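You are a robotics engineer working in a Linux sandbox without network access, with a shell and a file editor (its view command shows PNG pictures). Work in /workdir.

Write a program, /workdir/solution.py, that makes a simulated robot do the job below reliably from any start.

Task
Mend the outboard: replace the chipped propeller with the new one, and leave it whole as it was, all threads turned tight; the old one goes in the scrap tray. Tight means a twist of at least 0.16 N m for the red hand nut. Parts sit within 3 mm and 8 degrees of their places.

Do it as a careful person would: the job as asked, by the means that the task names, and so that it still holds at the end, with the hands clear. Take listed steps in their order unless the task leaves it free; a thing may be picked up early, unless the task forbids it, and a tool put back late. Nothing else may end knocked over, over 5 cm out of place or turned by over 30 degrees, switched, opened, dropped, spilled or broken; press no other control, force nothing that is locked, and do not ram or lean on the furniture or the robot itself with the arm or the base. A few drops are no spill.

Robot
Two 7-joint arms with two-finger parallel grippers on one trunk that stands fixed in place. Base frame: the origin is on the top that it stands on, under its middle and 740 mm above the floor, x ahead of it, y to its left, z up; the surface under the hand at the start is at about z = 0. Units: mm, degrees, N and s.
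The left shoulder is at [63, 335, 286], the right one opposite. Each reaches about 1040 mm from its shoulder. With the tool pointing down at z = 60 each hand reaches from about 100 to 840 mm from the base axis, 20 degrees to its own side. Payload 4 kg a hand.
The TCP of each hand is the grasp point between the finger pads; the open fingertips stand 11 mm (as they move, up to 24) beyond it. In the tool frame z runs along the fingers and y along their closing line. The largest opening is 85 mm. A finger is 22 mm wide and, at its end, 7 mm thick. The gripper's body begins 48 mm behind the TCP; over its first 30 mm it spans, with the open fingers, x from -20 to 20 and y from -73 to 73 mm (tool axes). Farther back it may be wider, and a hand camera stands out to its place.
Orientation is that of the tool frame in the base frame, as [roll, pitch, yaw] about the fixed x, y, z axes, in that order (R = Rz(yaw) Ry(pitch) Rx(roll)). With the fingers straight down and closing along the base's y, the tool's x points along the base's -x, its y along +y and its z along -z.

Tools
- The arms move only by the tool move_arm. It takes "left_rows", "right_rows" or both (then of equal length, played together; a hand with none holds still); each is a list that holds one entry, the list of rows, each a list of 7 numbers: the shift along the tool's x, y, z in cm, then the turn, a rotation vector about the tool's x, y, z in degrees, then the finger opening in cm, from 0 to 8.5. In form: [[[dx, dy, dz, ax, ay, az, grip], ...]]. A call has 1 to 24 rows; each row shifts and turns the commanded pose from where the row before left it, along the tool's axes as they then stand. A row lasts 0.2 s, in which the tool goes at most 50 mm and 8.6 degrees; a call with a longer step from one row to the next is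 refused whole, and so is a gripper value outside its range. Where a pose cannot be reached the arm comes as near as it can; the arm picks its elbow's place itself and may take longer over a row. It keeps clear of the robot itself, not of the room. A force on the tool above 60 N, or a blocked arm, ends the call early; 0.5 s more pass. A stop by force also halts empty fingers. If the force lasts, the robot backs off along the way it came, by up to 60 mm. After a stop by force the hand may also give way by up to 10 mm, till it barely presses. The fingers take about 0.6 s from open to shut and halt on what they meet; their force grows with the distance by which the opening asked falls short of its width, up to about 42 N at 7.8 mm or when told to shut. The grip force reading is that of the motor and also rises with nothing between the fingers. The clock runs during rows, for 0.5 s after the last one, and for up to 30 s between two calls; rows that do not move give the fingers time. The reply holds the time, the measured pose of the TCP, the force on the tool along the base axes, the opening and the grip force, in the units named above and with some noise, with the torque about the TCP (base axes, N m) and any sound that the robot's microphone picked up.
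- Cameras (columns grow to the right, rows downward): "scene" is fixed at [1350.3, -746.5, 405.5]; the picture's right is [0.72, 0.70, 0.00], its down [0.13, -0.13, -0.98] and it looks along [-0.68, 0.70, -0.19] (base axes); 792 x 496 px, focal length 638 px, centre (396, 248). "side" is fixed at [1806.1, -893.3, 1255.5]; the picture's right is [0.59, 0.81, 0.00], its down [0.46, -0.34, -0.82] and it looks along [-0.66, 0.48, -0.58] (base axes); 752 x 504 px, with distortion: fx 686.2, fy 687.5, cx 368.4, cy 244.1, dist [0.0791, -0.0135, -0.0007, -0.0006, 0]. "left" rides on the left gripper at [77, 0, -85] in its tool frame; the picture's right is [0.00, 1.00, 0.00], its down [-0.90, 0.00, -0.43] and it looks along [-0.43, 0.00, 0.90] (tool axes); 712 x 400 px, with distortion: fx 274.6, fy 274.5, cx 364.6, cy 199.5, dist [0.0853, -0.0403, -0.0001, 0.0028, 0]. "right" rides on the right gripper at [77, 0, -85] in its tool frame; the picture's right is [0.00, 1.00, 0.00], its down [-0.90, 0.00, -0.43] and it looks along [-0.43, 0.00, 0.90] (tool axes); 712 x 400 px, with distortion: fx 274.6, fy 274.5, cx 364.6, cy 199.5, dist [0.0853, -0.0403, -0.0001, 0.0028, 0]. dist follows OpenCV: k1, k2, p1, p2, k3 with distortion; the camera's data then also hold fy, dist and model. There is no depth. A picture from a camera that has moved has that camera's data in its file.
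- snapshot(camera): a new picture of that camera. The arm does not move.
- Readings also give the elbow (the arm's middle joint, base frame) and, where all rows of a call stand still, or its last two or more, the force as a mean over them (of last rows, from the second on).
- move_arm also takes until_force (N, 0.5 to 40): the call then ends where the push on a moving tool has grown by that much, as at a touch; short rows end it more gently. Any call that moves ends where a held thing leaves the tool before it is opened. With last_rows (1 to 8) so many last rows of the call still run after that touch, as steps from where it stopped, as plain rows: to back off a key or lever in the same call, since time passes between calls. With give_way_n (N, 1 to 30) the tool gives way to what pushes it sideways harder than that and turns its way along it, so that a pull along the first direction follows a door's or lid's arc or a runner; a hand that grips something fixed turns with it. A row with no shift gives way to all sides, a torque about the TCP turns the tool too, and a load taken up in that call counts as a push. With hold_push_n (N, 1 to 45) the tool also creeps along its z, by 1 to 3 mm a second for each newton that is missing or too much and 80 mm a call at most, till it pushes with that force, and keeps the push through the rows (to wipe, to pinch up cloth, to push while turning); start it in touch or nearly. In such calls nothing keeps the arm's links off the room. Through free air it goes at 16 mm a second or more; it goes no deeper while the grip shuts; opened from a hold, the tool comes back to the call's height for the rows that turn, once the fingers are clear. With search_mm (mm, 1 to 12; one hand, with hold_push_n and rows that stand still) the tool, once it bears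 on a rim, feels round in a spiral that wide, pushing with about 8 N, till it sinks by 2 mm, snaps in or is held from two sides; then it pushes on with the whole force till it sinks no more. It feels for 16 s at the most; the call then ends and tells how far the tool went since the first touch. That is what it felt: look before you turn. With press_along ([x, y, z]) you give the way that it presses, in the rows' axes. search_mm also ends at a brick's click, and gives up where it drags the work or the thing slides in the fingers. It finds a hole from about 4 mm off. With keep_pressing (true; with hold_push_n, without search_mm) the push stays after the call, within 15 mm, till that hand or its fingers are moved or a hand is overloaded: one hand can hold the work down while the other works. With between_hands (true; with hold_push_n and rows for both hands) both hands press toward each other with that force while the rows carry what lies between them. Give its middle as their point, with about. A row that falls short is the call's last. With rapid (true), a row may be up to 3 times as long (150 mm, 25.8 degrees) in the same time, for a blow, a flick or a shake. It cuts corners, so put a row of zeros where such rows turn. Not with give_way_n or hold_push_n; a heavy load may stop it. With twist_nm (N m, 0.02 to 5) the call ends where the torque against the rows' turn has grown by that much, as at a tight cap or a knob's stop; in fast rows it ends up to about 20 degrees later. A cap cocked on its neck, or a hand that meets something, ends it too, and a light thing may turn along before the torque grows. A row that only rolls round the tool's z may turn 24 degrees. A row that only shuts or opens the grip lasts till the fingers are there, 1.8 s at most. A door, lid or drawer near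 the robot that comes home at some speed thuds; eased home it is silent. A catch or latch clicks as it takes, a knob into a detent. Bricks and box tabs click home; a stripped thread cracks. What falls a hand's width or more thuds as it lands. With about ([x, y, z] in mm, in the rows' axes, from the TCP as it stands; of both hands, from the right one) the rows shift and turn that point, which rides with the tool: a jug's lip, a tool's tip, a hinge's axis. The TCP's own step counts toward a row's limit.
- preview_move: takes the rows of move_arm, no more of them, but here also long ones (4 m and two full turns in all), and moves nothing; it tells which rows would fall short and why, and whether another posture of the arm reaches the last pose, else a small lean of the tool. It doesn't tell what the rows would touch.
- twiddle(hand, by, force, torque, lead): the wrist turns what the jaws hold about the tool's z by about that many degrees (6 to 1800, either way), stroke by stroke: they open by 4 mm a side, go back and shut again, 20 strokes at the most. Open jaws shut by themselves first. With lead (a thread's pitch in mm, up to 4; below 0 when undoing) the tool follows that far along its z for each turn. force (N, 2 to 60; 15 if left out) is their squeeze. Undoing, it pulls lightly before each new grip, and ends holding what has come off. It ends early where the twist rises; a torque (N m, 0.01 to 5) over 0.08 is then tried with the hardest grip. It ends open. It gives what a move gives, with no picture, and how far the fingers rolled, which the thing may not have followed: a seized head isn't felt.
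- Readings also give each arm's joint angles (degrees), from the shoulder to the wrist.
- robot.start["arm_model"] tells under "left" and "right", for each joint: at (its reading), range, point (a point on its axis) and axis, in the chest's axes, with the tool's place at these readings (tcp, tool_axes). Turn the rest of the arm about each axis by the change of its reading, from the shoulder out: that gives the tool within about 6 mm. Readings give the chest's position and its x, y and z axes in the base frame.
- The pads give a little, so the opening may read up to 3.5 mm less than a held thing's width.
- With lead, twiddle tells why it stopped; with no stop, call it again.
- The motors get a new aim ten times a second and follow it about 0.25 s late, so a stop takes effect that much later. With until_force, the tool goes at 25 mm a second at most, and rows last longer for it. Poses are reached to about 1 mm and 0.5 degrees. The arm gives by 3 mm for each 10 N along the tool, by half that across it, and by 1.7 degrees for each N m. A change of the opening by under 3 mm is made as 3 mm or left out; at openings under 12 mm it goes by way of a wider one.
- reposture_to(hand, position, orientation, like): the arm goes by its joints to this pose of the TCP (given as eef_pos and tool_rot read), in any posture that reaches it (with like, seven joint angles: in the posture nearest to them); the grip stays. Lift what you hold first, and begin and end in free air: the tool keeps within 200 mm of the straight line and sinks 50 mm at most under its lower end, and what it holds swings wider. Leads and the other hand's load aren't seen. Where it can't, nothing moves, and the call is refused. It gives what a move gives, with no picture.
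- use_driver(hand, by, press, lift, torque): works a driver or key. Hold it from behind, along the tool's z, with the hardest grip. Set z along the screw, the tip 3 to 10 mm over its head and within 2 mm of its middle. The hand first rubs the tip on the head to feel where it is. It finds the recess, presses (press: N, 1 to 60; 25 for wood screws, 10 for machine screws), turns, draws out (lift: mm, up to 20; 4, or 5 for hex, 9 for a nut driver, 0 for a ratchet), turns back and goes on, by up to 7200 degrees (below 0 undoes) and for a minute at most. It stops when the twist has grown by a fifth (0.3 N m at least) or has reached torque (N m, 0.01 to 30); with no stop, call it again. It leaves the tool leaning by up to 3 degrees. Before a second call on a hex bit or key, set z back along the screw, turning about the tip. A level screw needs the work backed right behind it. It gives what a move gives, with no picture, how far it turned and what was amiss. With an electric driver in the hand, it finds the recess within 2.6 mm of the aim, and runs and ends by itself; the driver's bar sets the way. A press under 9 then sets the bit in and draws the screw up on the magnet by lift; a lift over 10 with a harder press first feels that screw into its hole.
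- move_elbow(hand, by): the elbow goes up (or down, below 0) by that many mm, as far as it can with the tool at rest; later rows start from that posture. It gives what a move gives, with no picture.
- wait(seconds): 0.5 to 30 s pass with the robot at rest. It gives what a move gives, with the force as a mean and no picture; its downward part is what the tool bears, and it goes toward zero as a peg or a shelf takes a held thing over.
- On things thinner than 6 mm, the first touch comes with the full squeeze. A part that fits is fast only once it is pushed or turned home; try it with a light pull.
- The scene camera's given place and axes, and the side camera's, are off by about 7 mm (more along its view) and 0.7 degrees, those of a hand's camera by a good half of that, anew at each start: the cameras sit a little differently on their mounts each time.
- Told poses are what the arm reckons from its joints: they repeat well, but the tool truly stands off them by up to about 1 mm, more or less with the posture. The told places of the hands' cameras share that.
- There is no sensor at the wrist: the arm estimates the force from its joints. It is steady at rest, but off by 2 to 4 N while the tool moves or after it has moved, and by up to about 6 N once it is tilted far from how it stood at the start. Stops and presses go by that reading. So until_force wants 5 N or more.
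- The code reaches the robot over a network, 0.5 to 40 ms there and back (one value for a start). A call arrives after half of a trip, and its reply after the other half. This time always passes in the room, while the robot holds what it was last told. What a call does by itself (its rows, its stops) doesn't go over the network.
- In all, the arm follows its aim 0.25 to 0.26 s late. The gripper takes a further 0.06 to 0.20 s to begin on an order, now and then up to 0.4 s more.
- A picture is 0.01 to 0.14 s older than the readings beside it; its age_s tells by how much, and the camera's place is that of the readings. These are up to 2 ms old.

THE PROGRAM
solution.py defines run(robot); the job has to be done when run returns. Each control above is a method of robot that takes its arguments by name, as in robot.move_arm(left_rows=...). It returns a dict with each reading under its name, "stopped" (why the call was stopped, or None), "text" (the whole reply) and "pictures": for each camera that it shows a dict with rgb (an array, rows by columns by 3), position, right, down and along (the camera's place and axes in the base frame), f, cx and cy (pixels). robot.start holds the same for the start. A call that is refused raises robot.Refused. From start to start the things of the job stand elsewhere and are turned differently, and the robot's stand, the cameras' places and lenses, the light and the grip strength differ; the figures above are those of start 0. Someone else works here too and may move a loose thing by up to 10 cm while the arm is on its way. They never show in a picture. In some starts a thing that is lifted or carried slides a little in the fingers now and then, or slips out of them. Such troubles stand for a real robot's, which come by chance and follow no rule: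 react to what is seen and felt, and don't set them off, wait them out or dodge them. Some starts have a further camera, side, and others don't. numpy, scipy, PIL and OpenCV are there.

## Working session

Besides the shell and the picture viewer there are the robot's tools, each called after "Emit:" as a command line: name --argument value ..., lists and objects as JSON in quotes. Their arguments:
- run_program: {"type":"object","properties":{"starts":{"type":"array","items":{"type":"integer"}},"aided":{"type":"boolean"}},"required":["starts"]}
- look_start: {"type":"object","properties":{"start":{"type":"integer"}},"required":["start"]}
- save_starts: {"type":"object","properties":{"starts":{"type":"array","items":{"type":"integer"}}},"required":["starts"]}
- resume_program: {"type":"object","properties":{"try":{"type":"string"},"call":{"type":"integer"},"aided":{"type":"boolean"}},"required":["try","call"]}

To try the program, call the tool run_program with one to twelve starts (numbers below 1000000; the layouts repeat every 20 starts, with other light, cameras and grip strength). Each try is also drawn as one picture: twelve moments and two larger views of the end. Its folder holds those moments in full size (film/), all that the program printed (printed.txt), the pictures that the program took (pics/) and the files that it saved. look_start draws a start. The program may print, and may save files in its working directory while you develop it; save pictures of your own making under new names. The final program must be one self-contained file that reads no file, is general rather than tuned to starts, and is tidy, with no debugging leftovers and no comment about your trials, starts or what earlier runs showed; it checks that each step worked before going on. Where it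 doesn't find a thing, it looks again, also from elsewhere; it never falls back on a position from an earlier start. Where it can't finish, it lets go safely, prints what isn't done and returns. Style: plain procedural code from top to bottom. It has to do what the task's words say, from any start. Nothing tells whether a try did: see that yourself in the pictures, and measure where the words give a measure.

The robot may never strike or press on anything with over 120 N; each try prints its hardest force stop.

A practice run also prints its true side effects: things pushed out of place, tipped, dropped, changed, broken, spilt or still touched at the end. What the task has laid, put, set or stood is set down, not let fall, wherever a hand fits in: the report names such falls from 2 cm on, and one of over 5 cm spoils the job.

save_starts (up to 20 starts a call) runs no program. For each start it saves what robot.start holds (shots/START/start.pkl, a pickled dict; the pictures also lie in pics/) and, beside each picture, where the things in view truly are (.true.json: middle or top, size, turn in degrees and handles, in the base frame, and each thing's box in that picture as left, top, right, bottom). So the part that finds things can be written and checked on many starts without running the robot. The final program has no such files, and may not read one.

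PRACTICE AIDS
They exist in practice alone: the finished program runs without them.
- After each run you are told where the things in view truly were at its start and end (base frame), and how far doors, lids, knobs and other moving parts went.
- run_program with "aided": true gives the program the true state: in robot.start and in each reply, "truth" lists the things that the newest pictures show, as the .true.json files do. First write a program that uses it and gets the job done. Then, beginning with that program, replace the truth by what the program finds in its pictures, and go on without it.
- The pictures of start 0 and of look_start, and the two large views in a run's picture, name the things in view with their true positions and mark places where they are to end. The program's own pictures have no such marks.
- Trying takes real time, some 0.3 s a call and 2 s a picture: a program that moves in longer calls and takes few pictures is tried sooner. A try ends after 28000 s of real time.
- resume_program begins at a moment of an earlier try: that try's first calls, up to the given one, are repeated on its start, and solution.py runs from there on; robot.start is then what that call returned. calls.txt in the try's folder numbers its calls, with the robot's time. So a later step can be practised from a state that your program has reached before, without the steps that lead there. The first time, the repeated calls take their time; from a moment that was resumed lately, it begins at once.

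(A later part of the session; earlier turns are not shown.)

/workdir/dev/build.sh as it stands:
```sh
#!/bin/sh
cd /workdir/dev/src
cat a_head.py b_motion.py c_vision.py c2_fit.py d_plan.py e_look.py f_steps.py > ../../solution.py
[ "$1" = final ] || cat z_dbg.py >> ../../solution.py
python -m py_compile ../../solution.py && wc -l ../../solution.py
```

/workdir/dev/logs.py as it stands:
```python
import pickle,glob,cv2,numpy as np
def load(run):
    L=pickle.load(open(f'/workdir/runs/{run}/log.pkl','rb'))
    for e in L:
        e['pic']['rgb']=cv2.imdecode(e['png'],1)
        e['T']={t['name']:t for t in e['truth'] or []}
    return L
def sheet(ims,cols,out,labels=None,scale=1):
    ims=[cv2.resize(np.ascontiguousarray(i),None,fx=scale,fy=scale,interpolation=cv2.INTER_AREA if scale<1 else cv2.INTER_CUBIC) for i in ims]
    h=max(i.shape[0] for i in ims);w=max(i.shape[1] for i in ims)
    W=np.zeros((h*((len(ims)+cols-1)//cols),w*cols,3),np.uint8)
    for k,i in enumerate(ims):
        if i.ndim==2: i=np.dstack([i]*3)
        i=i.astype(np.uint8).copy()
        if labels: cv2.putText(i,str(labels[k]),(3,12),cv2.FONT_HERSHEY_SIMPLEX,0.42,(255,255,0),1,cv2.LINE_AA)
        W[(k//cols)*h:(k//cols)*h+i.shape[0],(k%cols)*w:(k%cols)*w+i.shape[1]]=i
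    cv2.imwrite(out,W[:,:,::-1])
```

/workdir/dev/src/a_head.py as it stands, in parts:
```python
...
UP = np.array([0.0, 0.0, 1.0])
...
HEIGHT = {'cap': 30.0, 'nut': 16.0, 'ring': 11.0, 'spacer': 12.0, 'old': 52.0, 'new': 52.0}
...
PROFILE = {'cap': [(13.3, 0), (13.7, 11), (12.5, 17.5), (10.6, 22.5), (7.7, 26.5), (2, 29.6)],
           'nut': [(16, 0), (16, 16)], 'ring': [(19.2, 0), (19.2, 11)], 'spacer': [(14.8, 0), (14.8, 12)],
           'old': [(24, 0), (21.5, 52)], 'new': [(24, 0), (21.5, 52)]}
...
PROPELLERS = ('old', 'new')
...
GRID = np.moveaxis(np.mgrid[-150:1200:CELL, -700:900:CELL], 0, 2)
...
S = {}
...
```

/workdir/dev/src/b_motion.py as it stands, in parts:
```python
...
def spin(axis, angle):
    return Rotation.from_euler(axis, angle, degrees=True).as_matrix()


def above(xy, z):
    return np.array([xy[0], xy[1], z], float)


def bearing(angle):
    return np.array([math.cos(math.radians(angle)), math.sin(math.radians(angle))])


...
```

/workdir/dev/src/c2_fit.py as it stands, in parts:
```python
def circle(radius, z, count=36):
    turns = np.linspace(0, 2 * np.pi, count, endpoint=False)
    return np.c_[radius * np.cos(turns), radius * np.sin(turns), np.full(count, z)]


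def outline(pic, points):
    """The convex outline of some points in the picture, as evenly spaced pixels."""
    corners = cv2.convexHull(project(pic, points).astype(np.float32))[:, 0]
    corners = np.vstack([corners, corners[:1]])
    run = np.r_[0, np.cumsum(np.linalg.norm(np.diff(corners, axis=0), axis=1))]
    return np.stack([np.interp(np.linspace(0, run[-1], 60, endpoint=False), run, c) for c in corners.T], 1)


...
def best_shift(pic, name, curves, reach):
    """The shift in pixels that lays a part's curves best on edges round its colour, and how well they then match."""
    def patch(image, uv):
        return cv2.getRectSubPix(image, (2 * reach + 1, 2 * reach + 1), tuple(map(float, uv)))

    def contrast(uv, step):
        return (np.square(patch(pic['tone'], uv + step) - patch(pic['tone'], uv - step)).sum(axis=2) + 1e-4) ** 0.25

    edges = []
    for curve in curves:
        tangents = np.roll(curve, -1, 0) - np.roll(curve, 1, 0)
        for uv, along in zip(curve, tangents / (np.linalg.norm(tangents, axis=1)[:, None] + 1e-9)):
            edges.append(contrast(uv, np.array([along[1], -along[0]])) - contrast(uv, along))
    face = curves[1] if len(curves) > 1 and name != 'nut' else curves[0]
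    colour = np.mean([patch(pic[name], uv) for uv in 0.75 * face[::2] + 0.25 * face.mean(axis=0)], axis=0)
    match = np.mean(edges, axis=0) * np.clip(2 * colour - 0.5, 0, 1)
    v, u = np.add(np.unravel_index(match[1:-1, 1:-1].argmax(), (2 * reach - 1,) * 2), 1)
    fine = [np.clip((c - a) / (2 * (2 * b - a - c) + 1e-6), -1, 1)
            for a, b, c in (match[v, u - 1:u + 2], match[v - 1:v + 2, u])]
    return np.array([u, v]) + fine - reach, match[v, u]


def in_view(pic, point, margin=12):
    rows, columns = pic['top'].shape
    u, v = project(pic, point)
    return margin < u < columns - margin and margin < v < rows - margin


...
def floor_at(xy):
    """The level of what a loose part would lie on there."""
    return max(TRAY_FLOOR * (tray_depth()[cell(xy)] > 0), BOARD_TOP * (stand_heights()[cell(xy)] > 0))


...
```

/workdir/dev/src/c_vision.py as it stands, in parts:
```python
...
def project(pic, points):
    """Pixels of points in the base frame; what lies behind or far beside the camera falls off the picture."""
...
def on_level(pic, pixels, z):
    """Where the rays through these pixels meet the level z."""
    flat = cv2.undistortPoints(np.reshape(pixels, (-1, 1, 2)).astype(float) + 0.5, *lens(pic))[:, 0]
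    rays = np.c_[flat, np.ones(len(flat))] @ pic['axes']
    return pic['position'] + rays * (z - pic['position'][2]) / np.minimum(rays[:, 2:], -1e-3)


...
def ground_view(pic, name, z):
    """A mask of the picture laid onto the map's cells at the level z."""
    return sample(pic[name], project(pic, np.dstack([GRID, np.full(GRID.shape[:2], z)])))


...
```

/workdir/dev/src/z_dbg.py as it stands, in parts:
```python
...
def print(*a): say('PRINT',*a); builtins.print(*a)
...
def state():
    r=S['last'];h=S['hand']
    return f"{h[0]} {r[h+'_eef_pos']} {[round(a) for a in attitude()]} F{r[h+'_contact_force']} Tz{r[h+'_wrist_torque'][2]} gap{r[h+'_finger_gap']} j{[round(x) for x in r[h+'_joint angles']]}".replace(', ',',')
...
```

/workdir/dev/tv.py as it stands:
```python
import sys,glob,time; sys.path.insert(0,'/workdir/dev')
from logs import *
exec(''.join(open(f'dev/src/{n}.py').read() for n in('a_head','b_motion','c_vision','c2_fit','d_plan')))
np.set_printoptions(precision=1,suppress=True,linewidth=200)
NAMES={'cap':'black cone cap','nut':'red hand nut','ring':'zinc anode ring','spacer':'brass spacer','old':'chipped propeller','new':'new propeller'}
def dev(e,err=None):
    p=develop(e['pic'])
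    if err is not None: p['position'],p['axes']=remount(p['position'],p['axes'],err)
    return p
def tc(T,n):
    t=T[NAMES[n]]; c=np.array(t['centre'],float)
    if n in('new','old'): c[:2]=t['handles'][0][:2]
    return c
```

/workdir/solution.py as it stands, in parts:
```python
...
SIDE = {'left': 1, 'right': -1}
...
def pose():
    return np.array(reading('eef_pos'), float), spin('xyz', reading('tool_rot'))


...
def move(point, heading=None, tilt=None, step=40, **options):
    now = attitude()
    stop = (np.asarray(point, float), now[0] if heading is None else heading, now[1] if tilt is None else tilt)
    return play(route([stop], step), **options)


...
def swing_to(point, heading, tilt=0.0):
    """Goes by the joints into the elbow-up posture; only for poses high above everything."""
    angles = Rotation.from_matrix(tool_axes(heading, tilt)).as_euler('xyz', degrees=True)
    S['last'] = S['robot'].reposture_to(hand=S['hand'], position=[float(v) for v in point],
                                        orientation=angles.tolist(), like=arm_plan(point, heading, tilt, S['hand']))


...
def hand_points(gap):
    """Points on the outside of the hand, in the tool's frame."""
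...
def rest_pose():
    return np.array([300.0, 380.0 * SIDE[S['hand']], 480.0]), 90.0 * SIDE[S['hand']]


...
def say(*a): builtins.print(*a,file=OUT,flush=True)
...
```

View /workdir/dev/m.png

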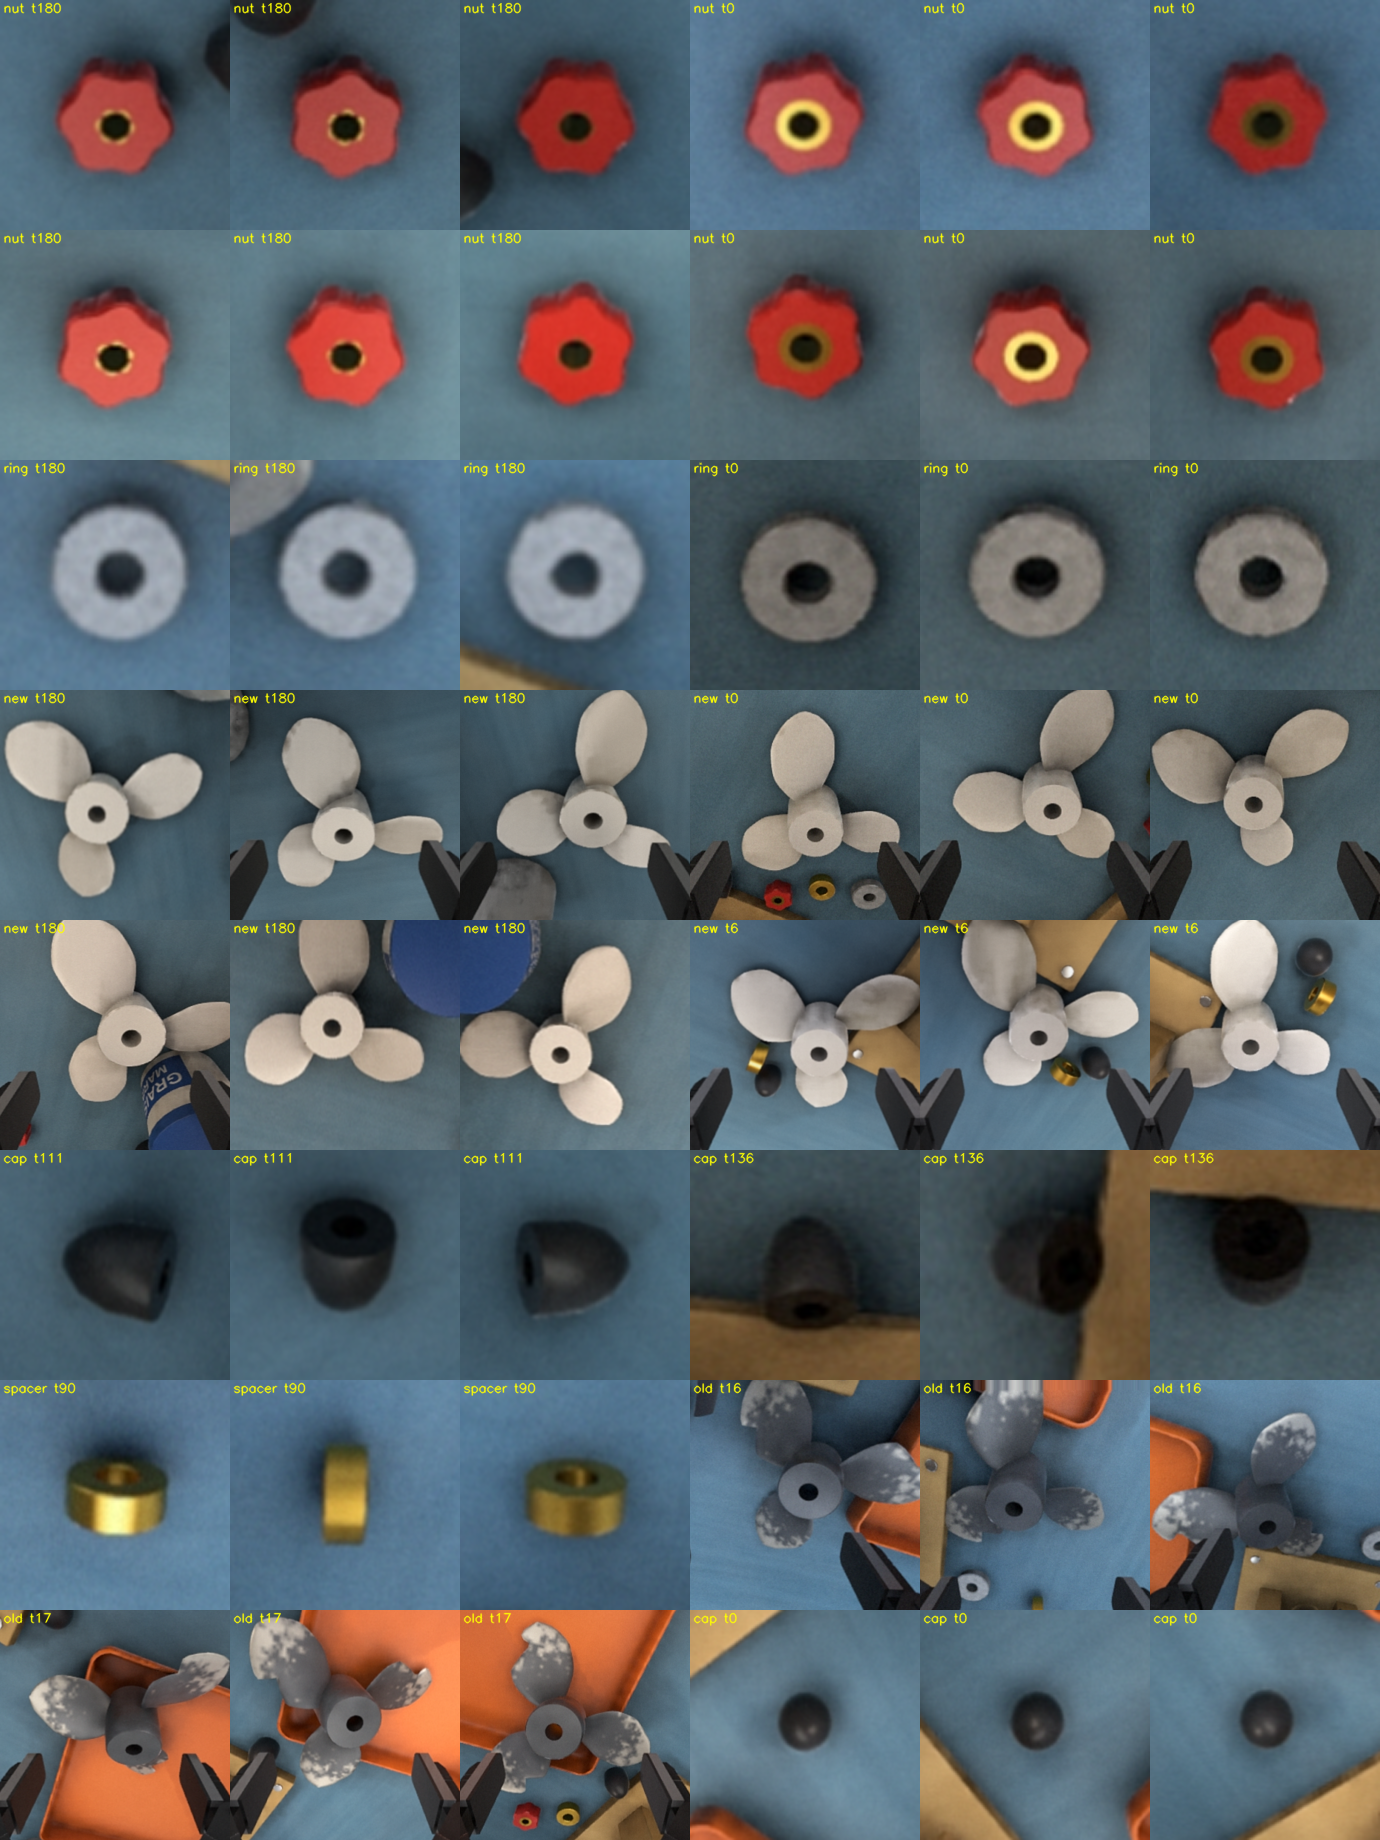

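```bash
cd /workdir; mkdir -p dev/bak && cp -r dev/src dev/bak/src_023; cat > dev/src/c3_new.py <<'E'


MARKS = {'cap': ([], []), 'nut': ([7.6, 4.3], [7.6, 4.3]), 'ring': ([19.2, 6.4], [19.2, 6.4]),
         'spacer': ([14.8, 6.4], [14.8, 6.4]), 'old': ([24, 6.4], [21.5, 6.4]), 'new': ([24, 6.4], [21.5, 6.4])}


def direction(lean, towards):
    """The unit vector that leans that far from the vertical."""
    return above(math.sin(math.radians(lean)) * bearing(towards), math.cos(math.radians(lean)))


def frame(up):
    """Axes whose z is `up`."""
    return spin('z', math.degrees(math.atan2(up[1], up[0]))) @ spin('y', math.degrees(math.acos(np.clip(up[2], -1, 1)))) @ spin('z', -math.degrees(math.atan2(up[1], up[0])))


def depth(name, up):
    """How far a part's lowest point lies below its middle."""
    return max(r * math.hypot(*up[:2]) - (z - HEIGHT[name] / 2) * up[2] for r, z in PROFILE[name])


def shape(pic, name, centre, up):
    axes = frame(up)
    base = centre - up * HEIGHT[name] / 2
    body = np.vstack([circle(r, z) for r, z in PROFILE[name]])
    end = int((pic['position'] - centre) @ up > 0)
    faces = [circle(r, HEIGHT[name] * end) for r in MARKS[name][end]]
    return [outline(pic, base + body @ axes.T)] + [project(pic, base + face @ axes.T) for face in faces]


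def fit(pic, name, centre, within, up=UP, deep=0):
    def shifted(middle, reach):
        if not in_view(pic, middle):
            return middle, 0.0
        shift, match = best_shift(pic, name, shape(pic, name, middle, up), reach)
        return on_level(pic, project(pic, middle) + shift, middle[2])[0], match

    distance = np.linalg.norm(centre - pic['position'])
    centre = shifted(centre, int(within * pic['f'] / distance) + 2)[0]
    sight = (centre - pic['position']) / distance
    trials = [shifted(centre + depth * sight, 3 + deep) for depth in range(-deep, deep + 1)]
    return max(trials, key=lambda trial: trial[1])


def resting_poses(name):
    if name in PROPELLERS:
        return [UP]
    return [UP] + [direction(110 if name == 'cap' else 90, a) for a in range(0, 360 if name == 'cap' else 180, 45)]


def scan(pic, name):
    """The places on the top where the picture seems to show a part, the likeliest first."""
    coloured = ndimage.maximum_filter(ground_view(pic, name, HEIGHT[name] * 0.7), size=5) > 0.9
    near = np.linalg.norm(GRID - pic['position'][:2], axis=2) < 1.3 * pic['position'][2]
    found = []
    for xy in GRID[::5, ::5][(coloured & near & ndimage.binary_dilation(S['table'], iterations=3))[::5, ::5]]:
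        trials = [fit(pic, name, above(xy, floor_at(xy) + depth(name, up)), 30, up) for up in resting_poses(name)]
        found.append(max(trials, key=lambda trial: trial[1]))
    return sorted(found, key=lambda trial: -trial[1])


def crossing(pics, points, guess):
    """The point nearest to the lines of sight from each picture through its point."""
    left, right = 1e-3 * np.eye(3), 1e-3 * guess
    for pic, (point, weight) in zip(pics, points):
        sight = (point - pic['position']) / np.linalg.norm(point - pic['position'])
        across = (np.eye(3) - np.outer(sight, sight)) * weight ** 2
        left, right = left + across, right + across @ point
    return np.linalg.solve(left, right)


def fit_pose(pics, name, near):
    """Middle and axis of a part that lies anyhow near a point, and how well they match these pictures."""
    def trial(up, centre, within):
        centre = crossing(pics, [fit(pic, name, centre, within, up) for pic in pics], centre)
        return np.mean([fit(pic, name, centre, 0, up)[1] for pic in pics]), centre, up

    most = 180 if name in ('cap', 'old', 'new') else 90
    trials = []
    for lean in range(0, most + 1, 22):
        for towards in np.linspace(0, 360, 1 + int(14 * math.sin(math.radians(lean))), endpoint=False):
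            trials.append(trial(direction(lean, towards), near, 18))
    trials.sort(key=lambda t: -t[0])
    results = []
    for best in trials[:4]:
        for step in (10, 5, 5):
            ups = [frame(best[2]) @ direction(step, towards) for towards in range(0, 360, 60)] + [best[2]]
            best = max((trial(up, best[1], 3) for up in ups), key=lambda t: t[0])
        results.append(best)
    return max(results, key=lambda t: t[0])
E
cat > dev/t16.py <<'E'
from tv import *
exec(open('dev/src/c3_new.py').read())
import os,re
names=sys.argv[1].split(','); mode=sys.argv[2]
ims=[];lab=[]
for r in sorted(glob.glob('runs/024_*')):
    st=pickle.load(open(r+'/state.pkl','rb')); S.clear(); S.update(st); L=load(os.path.basename(r))
    for n in names:
        V=[e for e in L if e['tag']=='drop_view '+n]; F=[e for e in L if e['tag']=='drop_far '+n]
        T=[e['T'][NAMES[n]] for e in V if NAMES[n] in e['T']]
        if not T: continue
        t=T[0]; c=np.array(t['centre'],float)
        if n in PROPELLERS: c[:2]=t['handles'][0][:2]
        t0=time.time()
        if mode=='scan':
            p=dev(F[0],F[0]['mount']); R=scan(p,n)
            good=[m for q,m in R if np.linalg.norm((q-c)[:2])<25]; bad=[(round(float(m),2),q[:2].round()) for q,m in R if np.linalg.norm((q-c)[:2])>40]
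            print(r[-2:],n,'t',t['tilt'],'inview',in_view(p,c),'d%.0f'%np.linalg.norm(c-p['position']),'good %.2f'%max(good+[0]),'bad',bad[:1],len(R),'%.1fs'%(time.time()-t0))
        else:
            P=[dev(e,e['mount']) for e in V]
            m,q,up=fit_pose(P,n,c+np.array([6,-5,3]))
            print(r[-2:],n,'t',t['tilt'],'est %.0f'%math.degrees(math.acos(np.clip(up[2],-1,1))),'err',q-c,'m %.2f'%m,'%.1fs'%(time.time()-t0))
E
python dev/t16.py cap,nut,ring,spacer pose > dev/o1.txt 2>&1 & python dev/t16.py new,old pose > dev/o2.txt 2>&1; wait; sort -k2,2 -s dev/o1.txt dev/o2.txt
```

```text
40 cap t 111 est 113 err [-0.1 -0.4 -0.2] m 0.52 5.9s
41 cap t 108 est 107 err [0.8 0.2 0.3] m 0.49 5.7s
42 cap t 0 est 2 err [ 0.7  1.5 -0.4] m 0.49 5.3s
43 cap t 108 est 111 err [-0.3 -0.4 -0.2] m 0.45 6.3s
44 cap t 136 est 136 err [ 1.2 -0.4 -1.4] m 0.49 5.4s
45 cap t 0 est 2 err [-1.2 -0.2 -0.2] m 0.48 6.1s
46 cap t 108 est 107 err [-0.1  0.5  3.5] m 0.61 5.1s
47 cap t 108 est 109 err [ 0.5  0.4 -0.3] m 0.47 5.5s
49 cap t 111 est 107 err [-0.5  1.1 -2.8] m 0.49 5.4s
50 cap t 108 est 107 err [-1.2 -0.  -0.3] m 0.52 5.9s
53 cap t 0 est 0 err [-0.7 -0.4 -0.6] m 0.61 4.9s
54 cap t 108 est 109 err [-0.  -0.7 -0.1] m 0.52 6.0s
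40 new t 3 est 5 err [-0.1  1.   0.8] m 0.47 11.0s
42 new t 0 est 2 err [ 0.1 -0.7  0.5] m 0.46 12.1s
43 new t 180 est 179 err [-0.1  0.6  1.3] m 0.51 11.1s
44 new t 0 est 0 err [1.5 1.2 0.6] m 0.50 12.9s
45 new t 6 est 5 err [-0.1  1.3  1.1] m 0.45 12.5s
47 new t 0 est 0 err [ 0.8 -0.1  0.2] m 0.52 12.6s
49 new t 180 est 176 err [ 2.   1.8 -1.2] m 0.55 10.3s
53 new t 0 est 0 err [-0.8 -0.6  0.5] m 0.46 12.2s
54 new t 0 est 0 err [ 0.  -0.3  0.4] m 0.50 12.4s
40 nut t 180 est 7 err [0.4 0.6 0.6] m 0.35 8.0s
42 nut t 0 est 0 err [-0.2 -0.4 -0.7] m 0.52 8.3s
43 nut t 0 est 0 err [ 0.6  0.2 -0.1] m 0.49 9.1s
44 nut t 0 est 0 err [1.1 0.5 0.6] m 0.50 8.5s
47 nut t 180 est 6 err [0.1 0.3 0.4] m 0.35 7.7s
49 nut t 0 est 2 err [-0.5  1.2 -1. ] m 0.51 8.1s
53 nut t 0 est 0 err [-0.9 -1.1 -0.2] m 0.53 7.9s
54 nut t 180 est 6 err [ 0.9 -1.3  0.3] m 0.35 8.4s
40 old t 0 est 0 err [-0.5 -0.7  0.7] m 0.41 12.0s
42 old t 16 est 18 err [6.5 1.5 1.5] m 0.37 12.3s
43 old t 0 est 2 err [ 0.4 -1.4  0.4] m 0.40 12.7s
44 old t 0 est 0 err [-0.1 -0.5  1.7] m 0.41 12.8s
45 old t 180 est 179 err [-0.4 -1.1 -0.9] m 0.24 7.3s
47 old t 0 est 2 err [ 0.4  1.5 -0.2] m 0.37 12.5s
49 old t 0 est 2 err [ 1.2  2.5 -0. ] m 0.46 13.2s
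53 old t 17 est 19 err [4.4 2.8 1.3] m 0.40 12.3s
54 old t 0 est 0 err [ 0.7 -1.5  0.9] m 0.45 12.3s
40 ring t 0 est 2 err [-0.4 -0.2 -0.9] m 0.55 8.3s
42 ring t 180 est 2 err [ 0.6 -0.2 -3.7] m 0.57 7.2s
43 ring t 0 est 6 err [ 0.6 -1.1  1.3] m 0.43 7.3s
44 ring t 0 est 2 err [ 1.1 -0.5 -0.9] m 0.59 8.4s
45 ring t 0 est 2 err [-0.9 -0.2 -1.1] m 0.37 5.1s
47 ring t 0 est 0 err [ 0.4 -0.3 -0.8] m 0.54 8.6s
49 ring t 0 est 2 err [-0.7  0.1 -2. ] m 0.55 8.1s
53 ring t 0 est 2 err [-0.6 -1.3 -1.4] m 0.58 8.1s
40 spacer t 0 est 0 err [-0.2 -0.2  0. ] m 0.67 8.1s
42 spacer t 90 est 88 err [1.7 0.1 3.5] m 0.17 9.0s
43 spacer t 0 est 2 err [ 0.2  0.1 -0.3] m 0.60 8.8s
44 spacer t 0 est 2 err [ 0.6 -0.2 -0.1] m 0.60 8.6s
47 spacer t 90 est 68 err [-6.4 -0.7 -2.6] m 0.20 8.5s
49 spacer t 0 est 0 err [ 0.2  1.  -1.3] m 0.61 8.4s
53 spacer t 0 est 2 err [-0.9 -0.9 -1.3] m 0.62 6.9s
54 spacer t 0 est 2 err [-0.2 -1.  -0.4] m 0.64 8.2s
```

```bash
cd /workdir; python - <<'E'
p='dev/src/c2_fit.py'; s=open(p).read()
s=s.replace("""    face = curves[1] if len(curves) > 1 and name != 'nut' else curves[0]
""","""    areas = [cv2.contourArea(curve.astype(np.float32)) for curve in curves]
    face = curves[1] if name in PROPELLERS or name in ('ring', 'spacer') and areas[1] > 0.5 * areas[0] else curves[0]
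""")
open(p,'w').write(s)
E
(python dev/t16.py spacer pose | grep "t 90"; python dev/t16.py cap,nut,new scan) > dev/o1.txt 2>&1 & python dev/t16.py ring,spacer,old scan > dev/o2.txt 2>&1; wait; sort -k2,2 -s dev/o1.txt dev/o2.txt | sed 's/array//; s/inview //'
```

```text
40 cap t 111 True d261 good 0.44 bad [(0.25, ([ 351., -166.]))] 21 2.3s
41 cap t 108 True d424 good 0.36 bad [(0.3, ([249., 497.]))] 48 4.1s
42 cap t 0 True d488 good 0.49 bad [(0.29, ([ 420., -250.]))] 46 3.9s
43 cap t 108 True d329 good 0.46 bad [(0.21, ([143.,  12.]))] 28 2.9s
44 cap t 136 True d413 good 0.46 bad [(0.3, ([-16., 120.]))] 50 4.7s
45 cap t 0 True d280 good 0.51 bad [(0.29, ([ 239., -527.]))] 23 2.3s
46 cap t 108 True d599 good 0.00 bad [(0.28, ([ 405., -347.]))] 52 4.7s
47 cap t 108 True d388 good 0.42 bad [(0.26, ([130.,  31.]))] 39 3.5s
49 cap t 111 True d367 good 0.41 bad [(0.27, ([535.,  -7.]))] 47 4.4s
50 cap t 108 True d475 good 0.33 bad [(0.26, ([254., 381.]))] 54 4.8s
53 cap t 0 True d408 good 0.62 bad [(0.26, ([289., 418.]))] 54 4.4s
54 cap t 108 True d363 good 0.38 bad [(0.22, ([273., 543.]))] 28 3.2s
40 new t 3 True d428 good 0.55 bad [(0.5, ([ 585., -144.]))] 61 1.0s
42 new t 0 True d333 good 0.55 bad [(0.24, ([467., -60.]))] 15 0.4s
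43 new t 180 True d422 good 0.36 bad [(0.25, ([484., -18.]))] 48 0.8s
44 new t 0 True d441 good 0.51 bad [(0.27, ([438., 436.]))] 38 0.7s
45 new t 6 True d444 good 0.48 bad [(0.2, ([453., -85.]))] 66 1.1s
47 new t 0 True d437 good 0.55 bad [(0.31, ([ 490., -190.]))] 45 0.8s
49 new t 180 False d434 good 0.00 bad [(0.42, ([348., -81.]))] 42 0.6s
53 new t 0 True d348 good 0.53 bad [(0.25, ([387., 376.]))] 31 0.6s
54 new t 0 True d422 good 0.59 bad [(0.3, ([416., 383.]))] 65 1.2s
40 nut t 180 True d296 good 0.36 bad [] 2 0.4s
42 nut t 0 True d279 good 0.51 bad [] 2 0.4s
43 nut t 0 True d403 good 0.49 bad [] 2 0.2s
44 nut t 0 True d279 good 0.57 bad [] 2 0.4s
47 nut t 180 True d464 good 0.40 bad [] 2 0.2s
49 nut t 0 True d276 good 0.54 bad [] 3 0.5s
53 nut t 0 True d410 good 0.54 bad [] 1 0.1s
54 nut t 180 True d562 good 0.45 bad [] 4 0.4s
40 old t 0 True d348 good 0.46 bad [(0.44, ([ 391., -146.]))] 48 1.2s
42 old t 16 True d361 good 0.31 bad [(0.38, ([ 422., -102.]))] 70 1.4s
43 old t 0 True d257 good 0.48 bad [(0.17, ([675., -40.]))] 25 0.8s
44 old t 0 True d369 good 0.43 bad [(0.24, ([437., 371.]))] 92 1.8s
45 old t 180 True d478 good 0.39 bad [(0.39, ([350., -63.]))] 91 1.6s
47 old t 0 True d295 good 0.47 bad [(0.24, ([ 520., -198.]))] 54 1.3s
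49 old t 0 True d263 good 0.49 bad [(0.14, ([302., -61.]))] 30 0.8s
53 old t 17 True d337 good 0.36 bad [(0.48, ([368., 455.]))] 79 1.5s
54 old t 0 True d250 good 0.48 bad [(0.21, ([349., -29.]))] 40 1.1s
40 ring t 0 True d461 good 0.59 bad [(0.35, ([ 360., -164.]))] 45 4.4s
42 ring t 180 True d409 good 0.63 bad [(0.39, ([ 371., -462.]))] 43 3.9s
43 ring t 0 True d380 good 0.44 bad [(0.49, ([118.,  14.]))] 39 3.7s
44 ring t 0 True d391 good 0.69 bad [(0.49, ([243., 134.]))] 52 4.5s
45 ring t 0 False d438 good 0.00 bad [(0.49, ([ 381., -411.]))] 60 5.3s
47 ring t 0 True d326 good 0.60 bad [(0.41, ([ 385., -412.]))] 26 2.9s
49 ring t 0 True d417 good 0.63 bad [(0.42, ([ 69., 511.]))] 61 5.4s
53 ring t 0 True d414 good 0.65 bad [(0.57, ([272., 120.]))] 58 4.9s
42 spacer t 90 est 92 err [0.2 0.2 0.2] m 0.36 9.5s
47 spacer t 90 est 88 err [ 0.4 -0.5  1.2] m 0.29 9.2s
40 spacer t 0 True d410 good 0.68 bad [(0.6, ([ 389., -400.]))] 32 2.7s
42 spacer t 90 True d344 good 0.30 bad [(0.49, ([ 276., -469.]))] 35 3.6s
43 spacer t 0 True d273 good 0.64 bad [(0.32, ([ 441., -414.]))] 17 2.2s
44 spacer t 0 True d337 good 0.65 bad [(0.37, ([228., 273.]))] 21 2.5s
47 spacer t 90 True d438 good 0.22 bad [(0.31, ([ 623., -453.]))] 46 3.8s
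49 spacer t 0 True d326 good 0.70 bad [(0.32, ([261.,  84.]))] 17 1.6s
53 spacer t 0 True d417 good 0.70 bad [(0.33, ([424., 311.]))] 33 3.0s
54 spacer t 0 True d405 good 0.69 bad [(0.43, ([517., 321.]))] 28 2.7s
```

```bash
cd /workdir; cat > dev/src/x6.py <<'E'


def _run(robot):
    S.clear()
    S.update(robot=robot, last=robot.start, hand='right', held=None, heard=[], places={},
             grip={hand: 85.0 for hand in SIDE}, mount={hand: np.zeros(6) for hand in SIDE})
    say([j['range'] for j in robot.start['arm_model']['right']['joints']] if 'joints' in robot.start['arm_model']['right'] else robot.start['arm_model']['right'])
    for S['hand'] in SIDE: swing_to(*rest_pose())
    S['hand']='right'; S['grip']['right']=30
    def go(p,h,t):
        r=move(np.array(p,float),h,t); say('go',p,h,t,r,state())
    def touch(t):
        p=pose()[0]; low=(hand_points(30)@pose()[1].T)[:,2]
        r=move(above(p,-10),step=4,until_force=6); say('touch',t,'tcp z',pose()[0][2],'fingertip corner %.1f'%(pose()[0][2]+low[:8].min()),'model low %.1f'%(pose()[0][2]+low.min()),low.argmin(),r and r[:30]); move(above(p,110))
    go([450,-300,150],0,0)
    for t in (-40,-48,-56):
        go([420,-300,70],0,t); touch(t)
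    go([420,-300,110],90,-40); go([420,-300,110],150,-40); go([420,-300,110],0,-40); go([420,-300,110],-90,-40)
    for t in (60,68,76):
        go([640,-330,150],0,t); go([640,-330,70],0,t); touch(t)
    go([560,-330,110],0,65); go([500,-330,110],40,65); go([450,-330,110],70,65);  go([450,-330,40],70,65); go([450,-330,150],0,0)
    go([350,-250,420],45,45); go([420,-60,420],90,90)
    S['hand']='left'; go([350,250,420],-45,45); go([420,60,420],-90,90); go([420,40,420],-90,90)
    S['hand']='right'; go([420,-30,420],90,90); S['robot'].snapshot(camera='scene')
    go([350,-250,420],45,45); go([300,-380,480],-90,0)
E
sh dev/build.sh; cat dev/src/x6.py >> solution.py
```

```text
1205 ../../solution.py
```

Emit:
run_program --starts '[2]'

```text
start 2: the program ran to its end; ended at 119 s after 42 calls; force stops 0; side effects: none; picture: runs/025_start2/film.png
truly, at the start (base frame, mm): new propeller middle [408.0, -108.0, 26.0], turned -79.0 degrees; brass spacer middle [600.0, -20.0, 176.0], turned 0.0 degrees; zinc anode ring middle [600.0, -20.0, 188.0], turned 0.0 degrees; red hand nut middle [600.0, -20.0, 201.0], turned 0.0 degrees; black cone cap middle [600.0, -20.0, 225.0], turned 0.0 degrees; chipped propeller middle [604.0, -34.0, 144.0], turned 0.0 degrees; scrap tray top [848.0, -92.0, 4.0], turned -6.0 degrees; gear oil bottle middle [420.0, 360.0, 96.0], turned 0.0 degrees; peg basket middle [240.0, -280.0, 20.0], turned -9.0 degrees; marine grease tub middle [300.0, 340.0, 40.0], turned 0.0 degrees
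truly, at the end (base frame, mm): new propeller middle [408.0, -108.0, 26.0], turned -79.0 degrees; brass spacer middle [600.0, -20.0, 176.0], turned 0.0 degrees; zinc anode ring middle [600.0, -20.0, 188.0], turned 0.0 degrees; red hand nut middle [600.0, -20.0, 201.0], turned 0.0 degrees; black cone cap middle [600.0, -20.0, 225.0], turned 0.0 degrees; chipped propeller middle [604.0, -34.0, 144.0], turned 0.0 degrees; scrap tray top [848.0, -92.0, 4.0], turned -6.0 degrees
```

```bash
cd /workdir; cut -c1-210 runs/025_start2/log.txt | grep -v swing_to
```

```text
{'at': [12.79, 2.6, -19.35, 87.87, 0.9, 89.62, 147.92], 'range': [[-175.0, 175.0], [-126.0, 126.0], [-175.0, 175.0], [2.0, 145.0], [-175.0, 175.0], [-117.0, 117.0], [-175.0, 175.0]], 'point': [[60.0, -330.0, -1
go [450, -300, 150] 0 0 None r [449.8,-299.4,150.4] [0,0] F[0.2,-0.5,-1.4] Tz-0.01 gap29.6 j[-4,23,-11,110,5,47,-10]
go [420, -300, 70] 0 -40 None r [420.5,-299.4,69.3] [0,-40] F[0.9,-2.2,-1.0] Tz-0.2 gap29.6 j[-2,55,-9,81,3,84,-8]
touch -40 tcp z 25.1 fingertip corner 14.0 model low -0.2 11 stopped in row 14 (right hand)
go [420, -300, 70] 0 -48 None r [419.6,-300.1,69.1] [0,-48] F[0.2,-1.0,-1.4] Tz-0.12 gap29.6 j[-1,61,-8,74,2,94,-7]
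touch -48 tcp z 23.8 fingertip corner 16.1 model low -5.3 58 stopped in row 15 (right hand)
go [420, -300, 70] 0 -56 None r [420.3,-299.9,69.8] [0,-56] F[-1.2,0.7,-0.2] Tz-0.03 gap29.6 j[0,67,-7,66,2,104,-6]
touch -56 tcp z 24.4 fingertip corner 20.2 model low -20.5 58 stopped in row 14 (right hand)
go [420, -300, 110] 90 -40 None r [420.7,-299.5,109.4] [90,-40] F[-0.4,-0.7,-2.4] Tz0.12 gap29.6 j[17,41,-22,109,48,71,20]
go [420, -300, 110] 150 -40 None r [421.0,-300.2,111.1] [150,-40] F[0.2,0.0,-1.9] Tz0.02 gap29.6 j[-4,40,-54,145,99,69,18]
go [420, -300, 110] 0 -40 None r [419.2,-300.5,109.4] [0,-40] F[-1.3,-0.7,-1.9] Tz-0.16 gap29.6 j[-14,55,-32,80,16,91,-21]
go [420, -300, 110] -90 -40 None r [419.7,-299.5,110.1] [-90,-40] F[0.6,0.9,-0.3] Tz-0.08 gap29.6 j[-44,40,-28,115,-28,47,-47]
go [640, -330, 150] 0 60 None r [640.2,-329.8,150.9] [0,60] F[0.9,2.0,-2.4] Tz-0.11 gap29.6 j[42,56,63,134,29,-64,-56]
go [640, -330, 70] 0 60 None r [639.9,-329.9,69.6] [0,60] F[0.0,1.9,-0.6] Tz-0.09 gap29.6 j[38,70,55,133,17,-72,-55]
touch 60 tcp z 21.7 fingertip corner 0.3 model low 0.3 6 stopped in row 15 (right hand)
go [640, -330, 150] 0 68 None r [639.8,-329.4,149.4] [0,68] F[-0.2,2.7,-0.7] Tz-0.3 gap29.6 j[41,63,59,137,15,-76,-52]
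go [640, -330, 70] 0 68 None r [640.3,-330.2,70.3] [0,68] F[0.8,1.5,-1.8] Tz-0.02 gap29.6 j[38,76,51,134,4,-83,-53]
touch 68 tcp z 19.1 fingertip corner -0.1 model low -0.1 6 stopped in row 16 (right hand)
go [640, -330, 150] 0 76 None r [639.8,-330.0,150.1] [0,76] F[-0.2,3.0,-1.2] Tz-0.28 gap29.6 j[39,70,55,138,3,-88,-52]
go [640, -330, 70] 0 76 None r [640.7,-329.9,69.6] [0,76] F[0.1,2.1,-0.3] Tz-0.17 gap29.6 j[37,83,46,133,-9,-92,-52]
touch 76 tcp z 31.1 fingertip corner 14.7 model low 6.9 36 stopped in row 12 (right hand)
  91.9      call29 move_arm {} STOP: ['right hand out of reach, approached as far as the arm can: row 4 (row 4: joint 4 at its end (1 is at the shoulder); short by 14.0 mm and 2.0 degrees)'] r [573.9,-330.8,109
go [560, -330, 110] 0 65 None r [573.9,-330.8,109.3] [0,67] F[1.2,1.5,-1.9] Tz-0.13 gap29.6 j[-44,87,-65,145,-7,-96,70]
  92.6      call30 move_arm {} STOP: ['right hand out of reach, approached as far as the arm can: row 1 (row 1: joint 4 at its end (1 is at the shoulder); short by 6.0 mm and 3.0 degrees)'] r [573.5,-330.9,109.
go [500, -330, 110] 40 65 None r [573.5,-330.9,109.0] [0,67] F[1.3,1.8,-1.6] Tz-0.07 gap29.6 j[-46,94,-72,145,-7,-96,80]
  93.4      call31 move_arm {} STOP: ['right hand out of reach, approached as far as the arm can: row 1 (row 1: joint 4 at its end (1 is at the shoulder); short by 6.0 mm and 3.0 degrees)'] r [573.6,-331.2,109.
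go [450, -330, 110] 70 65 None r [573.6,-331.2,109.1] [1,67] F[0.3,1.6,-0.7] Tz-0.05 gap29.6 j[-49,103,-80,145,-7,-97,92]
  94.2      call32 move_arm {} STOP: ['right hand out of reach, approached as far as the arm can: row 1 (row 1: joint 4 at its end (1 is at the shoulder); short by 6.0 mm and 2.0 degrees)'] r [572.4,-331.1,107.
go [450, -330, 40] 70 65 None r [572.4,-331.1,107.7] [2,67] F[0.5,2.2,-0.8] Tz-0.11 gap29.6 j[-51,110,-86,145,-7,-96,103]
go [450, -330, 150] 0 0 None r [449.1,-329.1,150.2] [0,0] F[0.2,-0.6,-1.5] Tz-0.06 gap29.6 j[-46,66,-97,109,-115,-88,116]
go [350, -250, 420] 45 45 None r [350.7,-249.7,419.7] [45,45] F[0.4,0.4,-0.5] Tz-0.04 gap29.6 j[-63,63,-156,118,-124,-87,140]
 102.6      call35 move_arm {} STOP: ['right hand out of reach, approached as far as the arm can: row 10 (row 10: joint 3, 7 at its end (1 is at the shoulder); short by 3.0 mm and 1.0 degrees)'] r [419.2,-62.3,
go [420, -60, 420] 90 90 None r [419.2,-62.3,420.5] [89,90] F[-1.6,2.0,-0.2] Tz-0.34 gap29.6 j[-6,115,-175,120,-93,-86,176]
go [350, 250, 420] -45 45 None l [349.6,249.8,419.8] [-45,45] F[2.0,1.0,1.1] Tz-0.04 gap85.1 j[51,-37,34,120,-1,52,30]
go [420, 60, 420] -90 90 None l [420.2,59.9,420.5] [-90,90] F[0.1,1.2,0.8] Tz-0.25 gap85.1 j[126,-79,74,120,3,22,68]
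go [420, 40, 420] -90 90 None l [419.6,40.1,420.9] [-90,90] F[0.5,1.3,1.0] Tz-0.37 gap85.1 j[129,-79,74,120,3,20,68]
go [420, -30, 420] 90 90 None r [418.7,-30.2,421.0] [90,90] F[-1.0,2.6,0.5] Tz-0.27 gap29.6 j[-1,115,-175,119,-89,-86,176]
go [350, -250, 420] 45 45 None r [351.2,-250.9,418.5] [45,45] F[-0.4,1.4,0.1] Tz-0.24 gap29.6 j[-58,66,-159,119,-122,-92,137]
go [300, -380, 480] -90 0 None r [300.8,-380.5,479.9] [-90,0] F[1.0,-1.2,-1.6] Tz-0.05 gap29.6 j[-94,24,-122,80,-158,-112,68]
```

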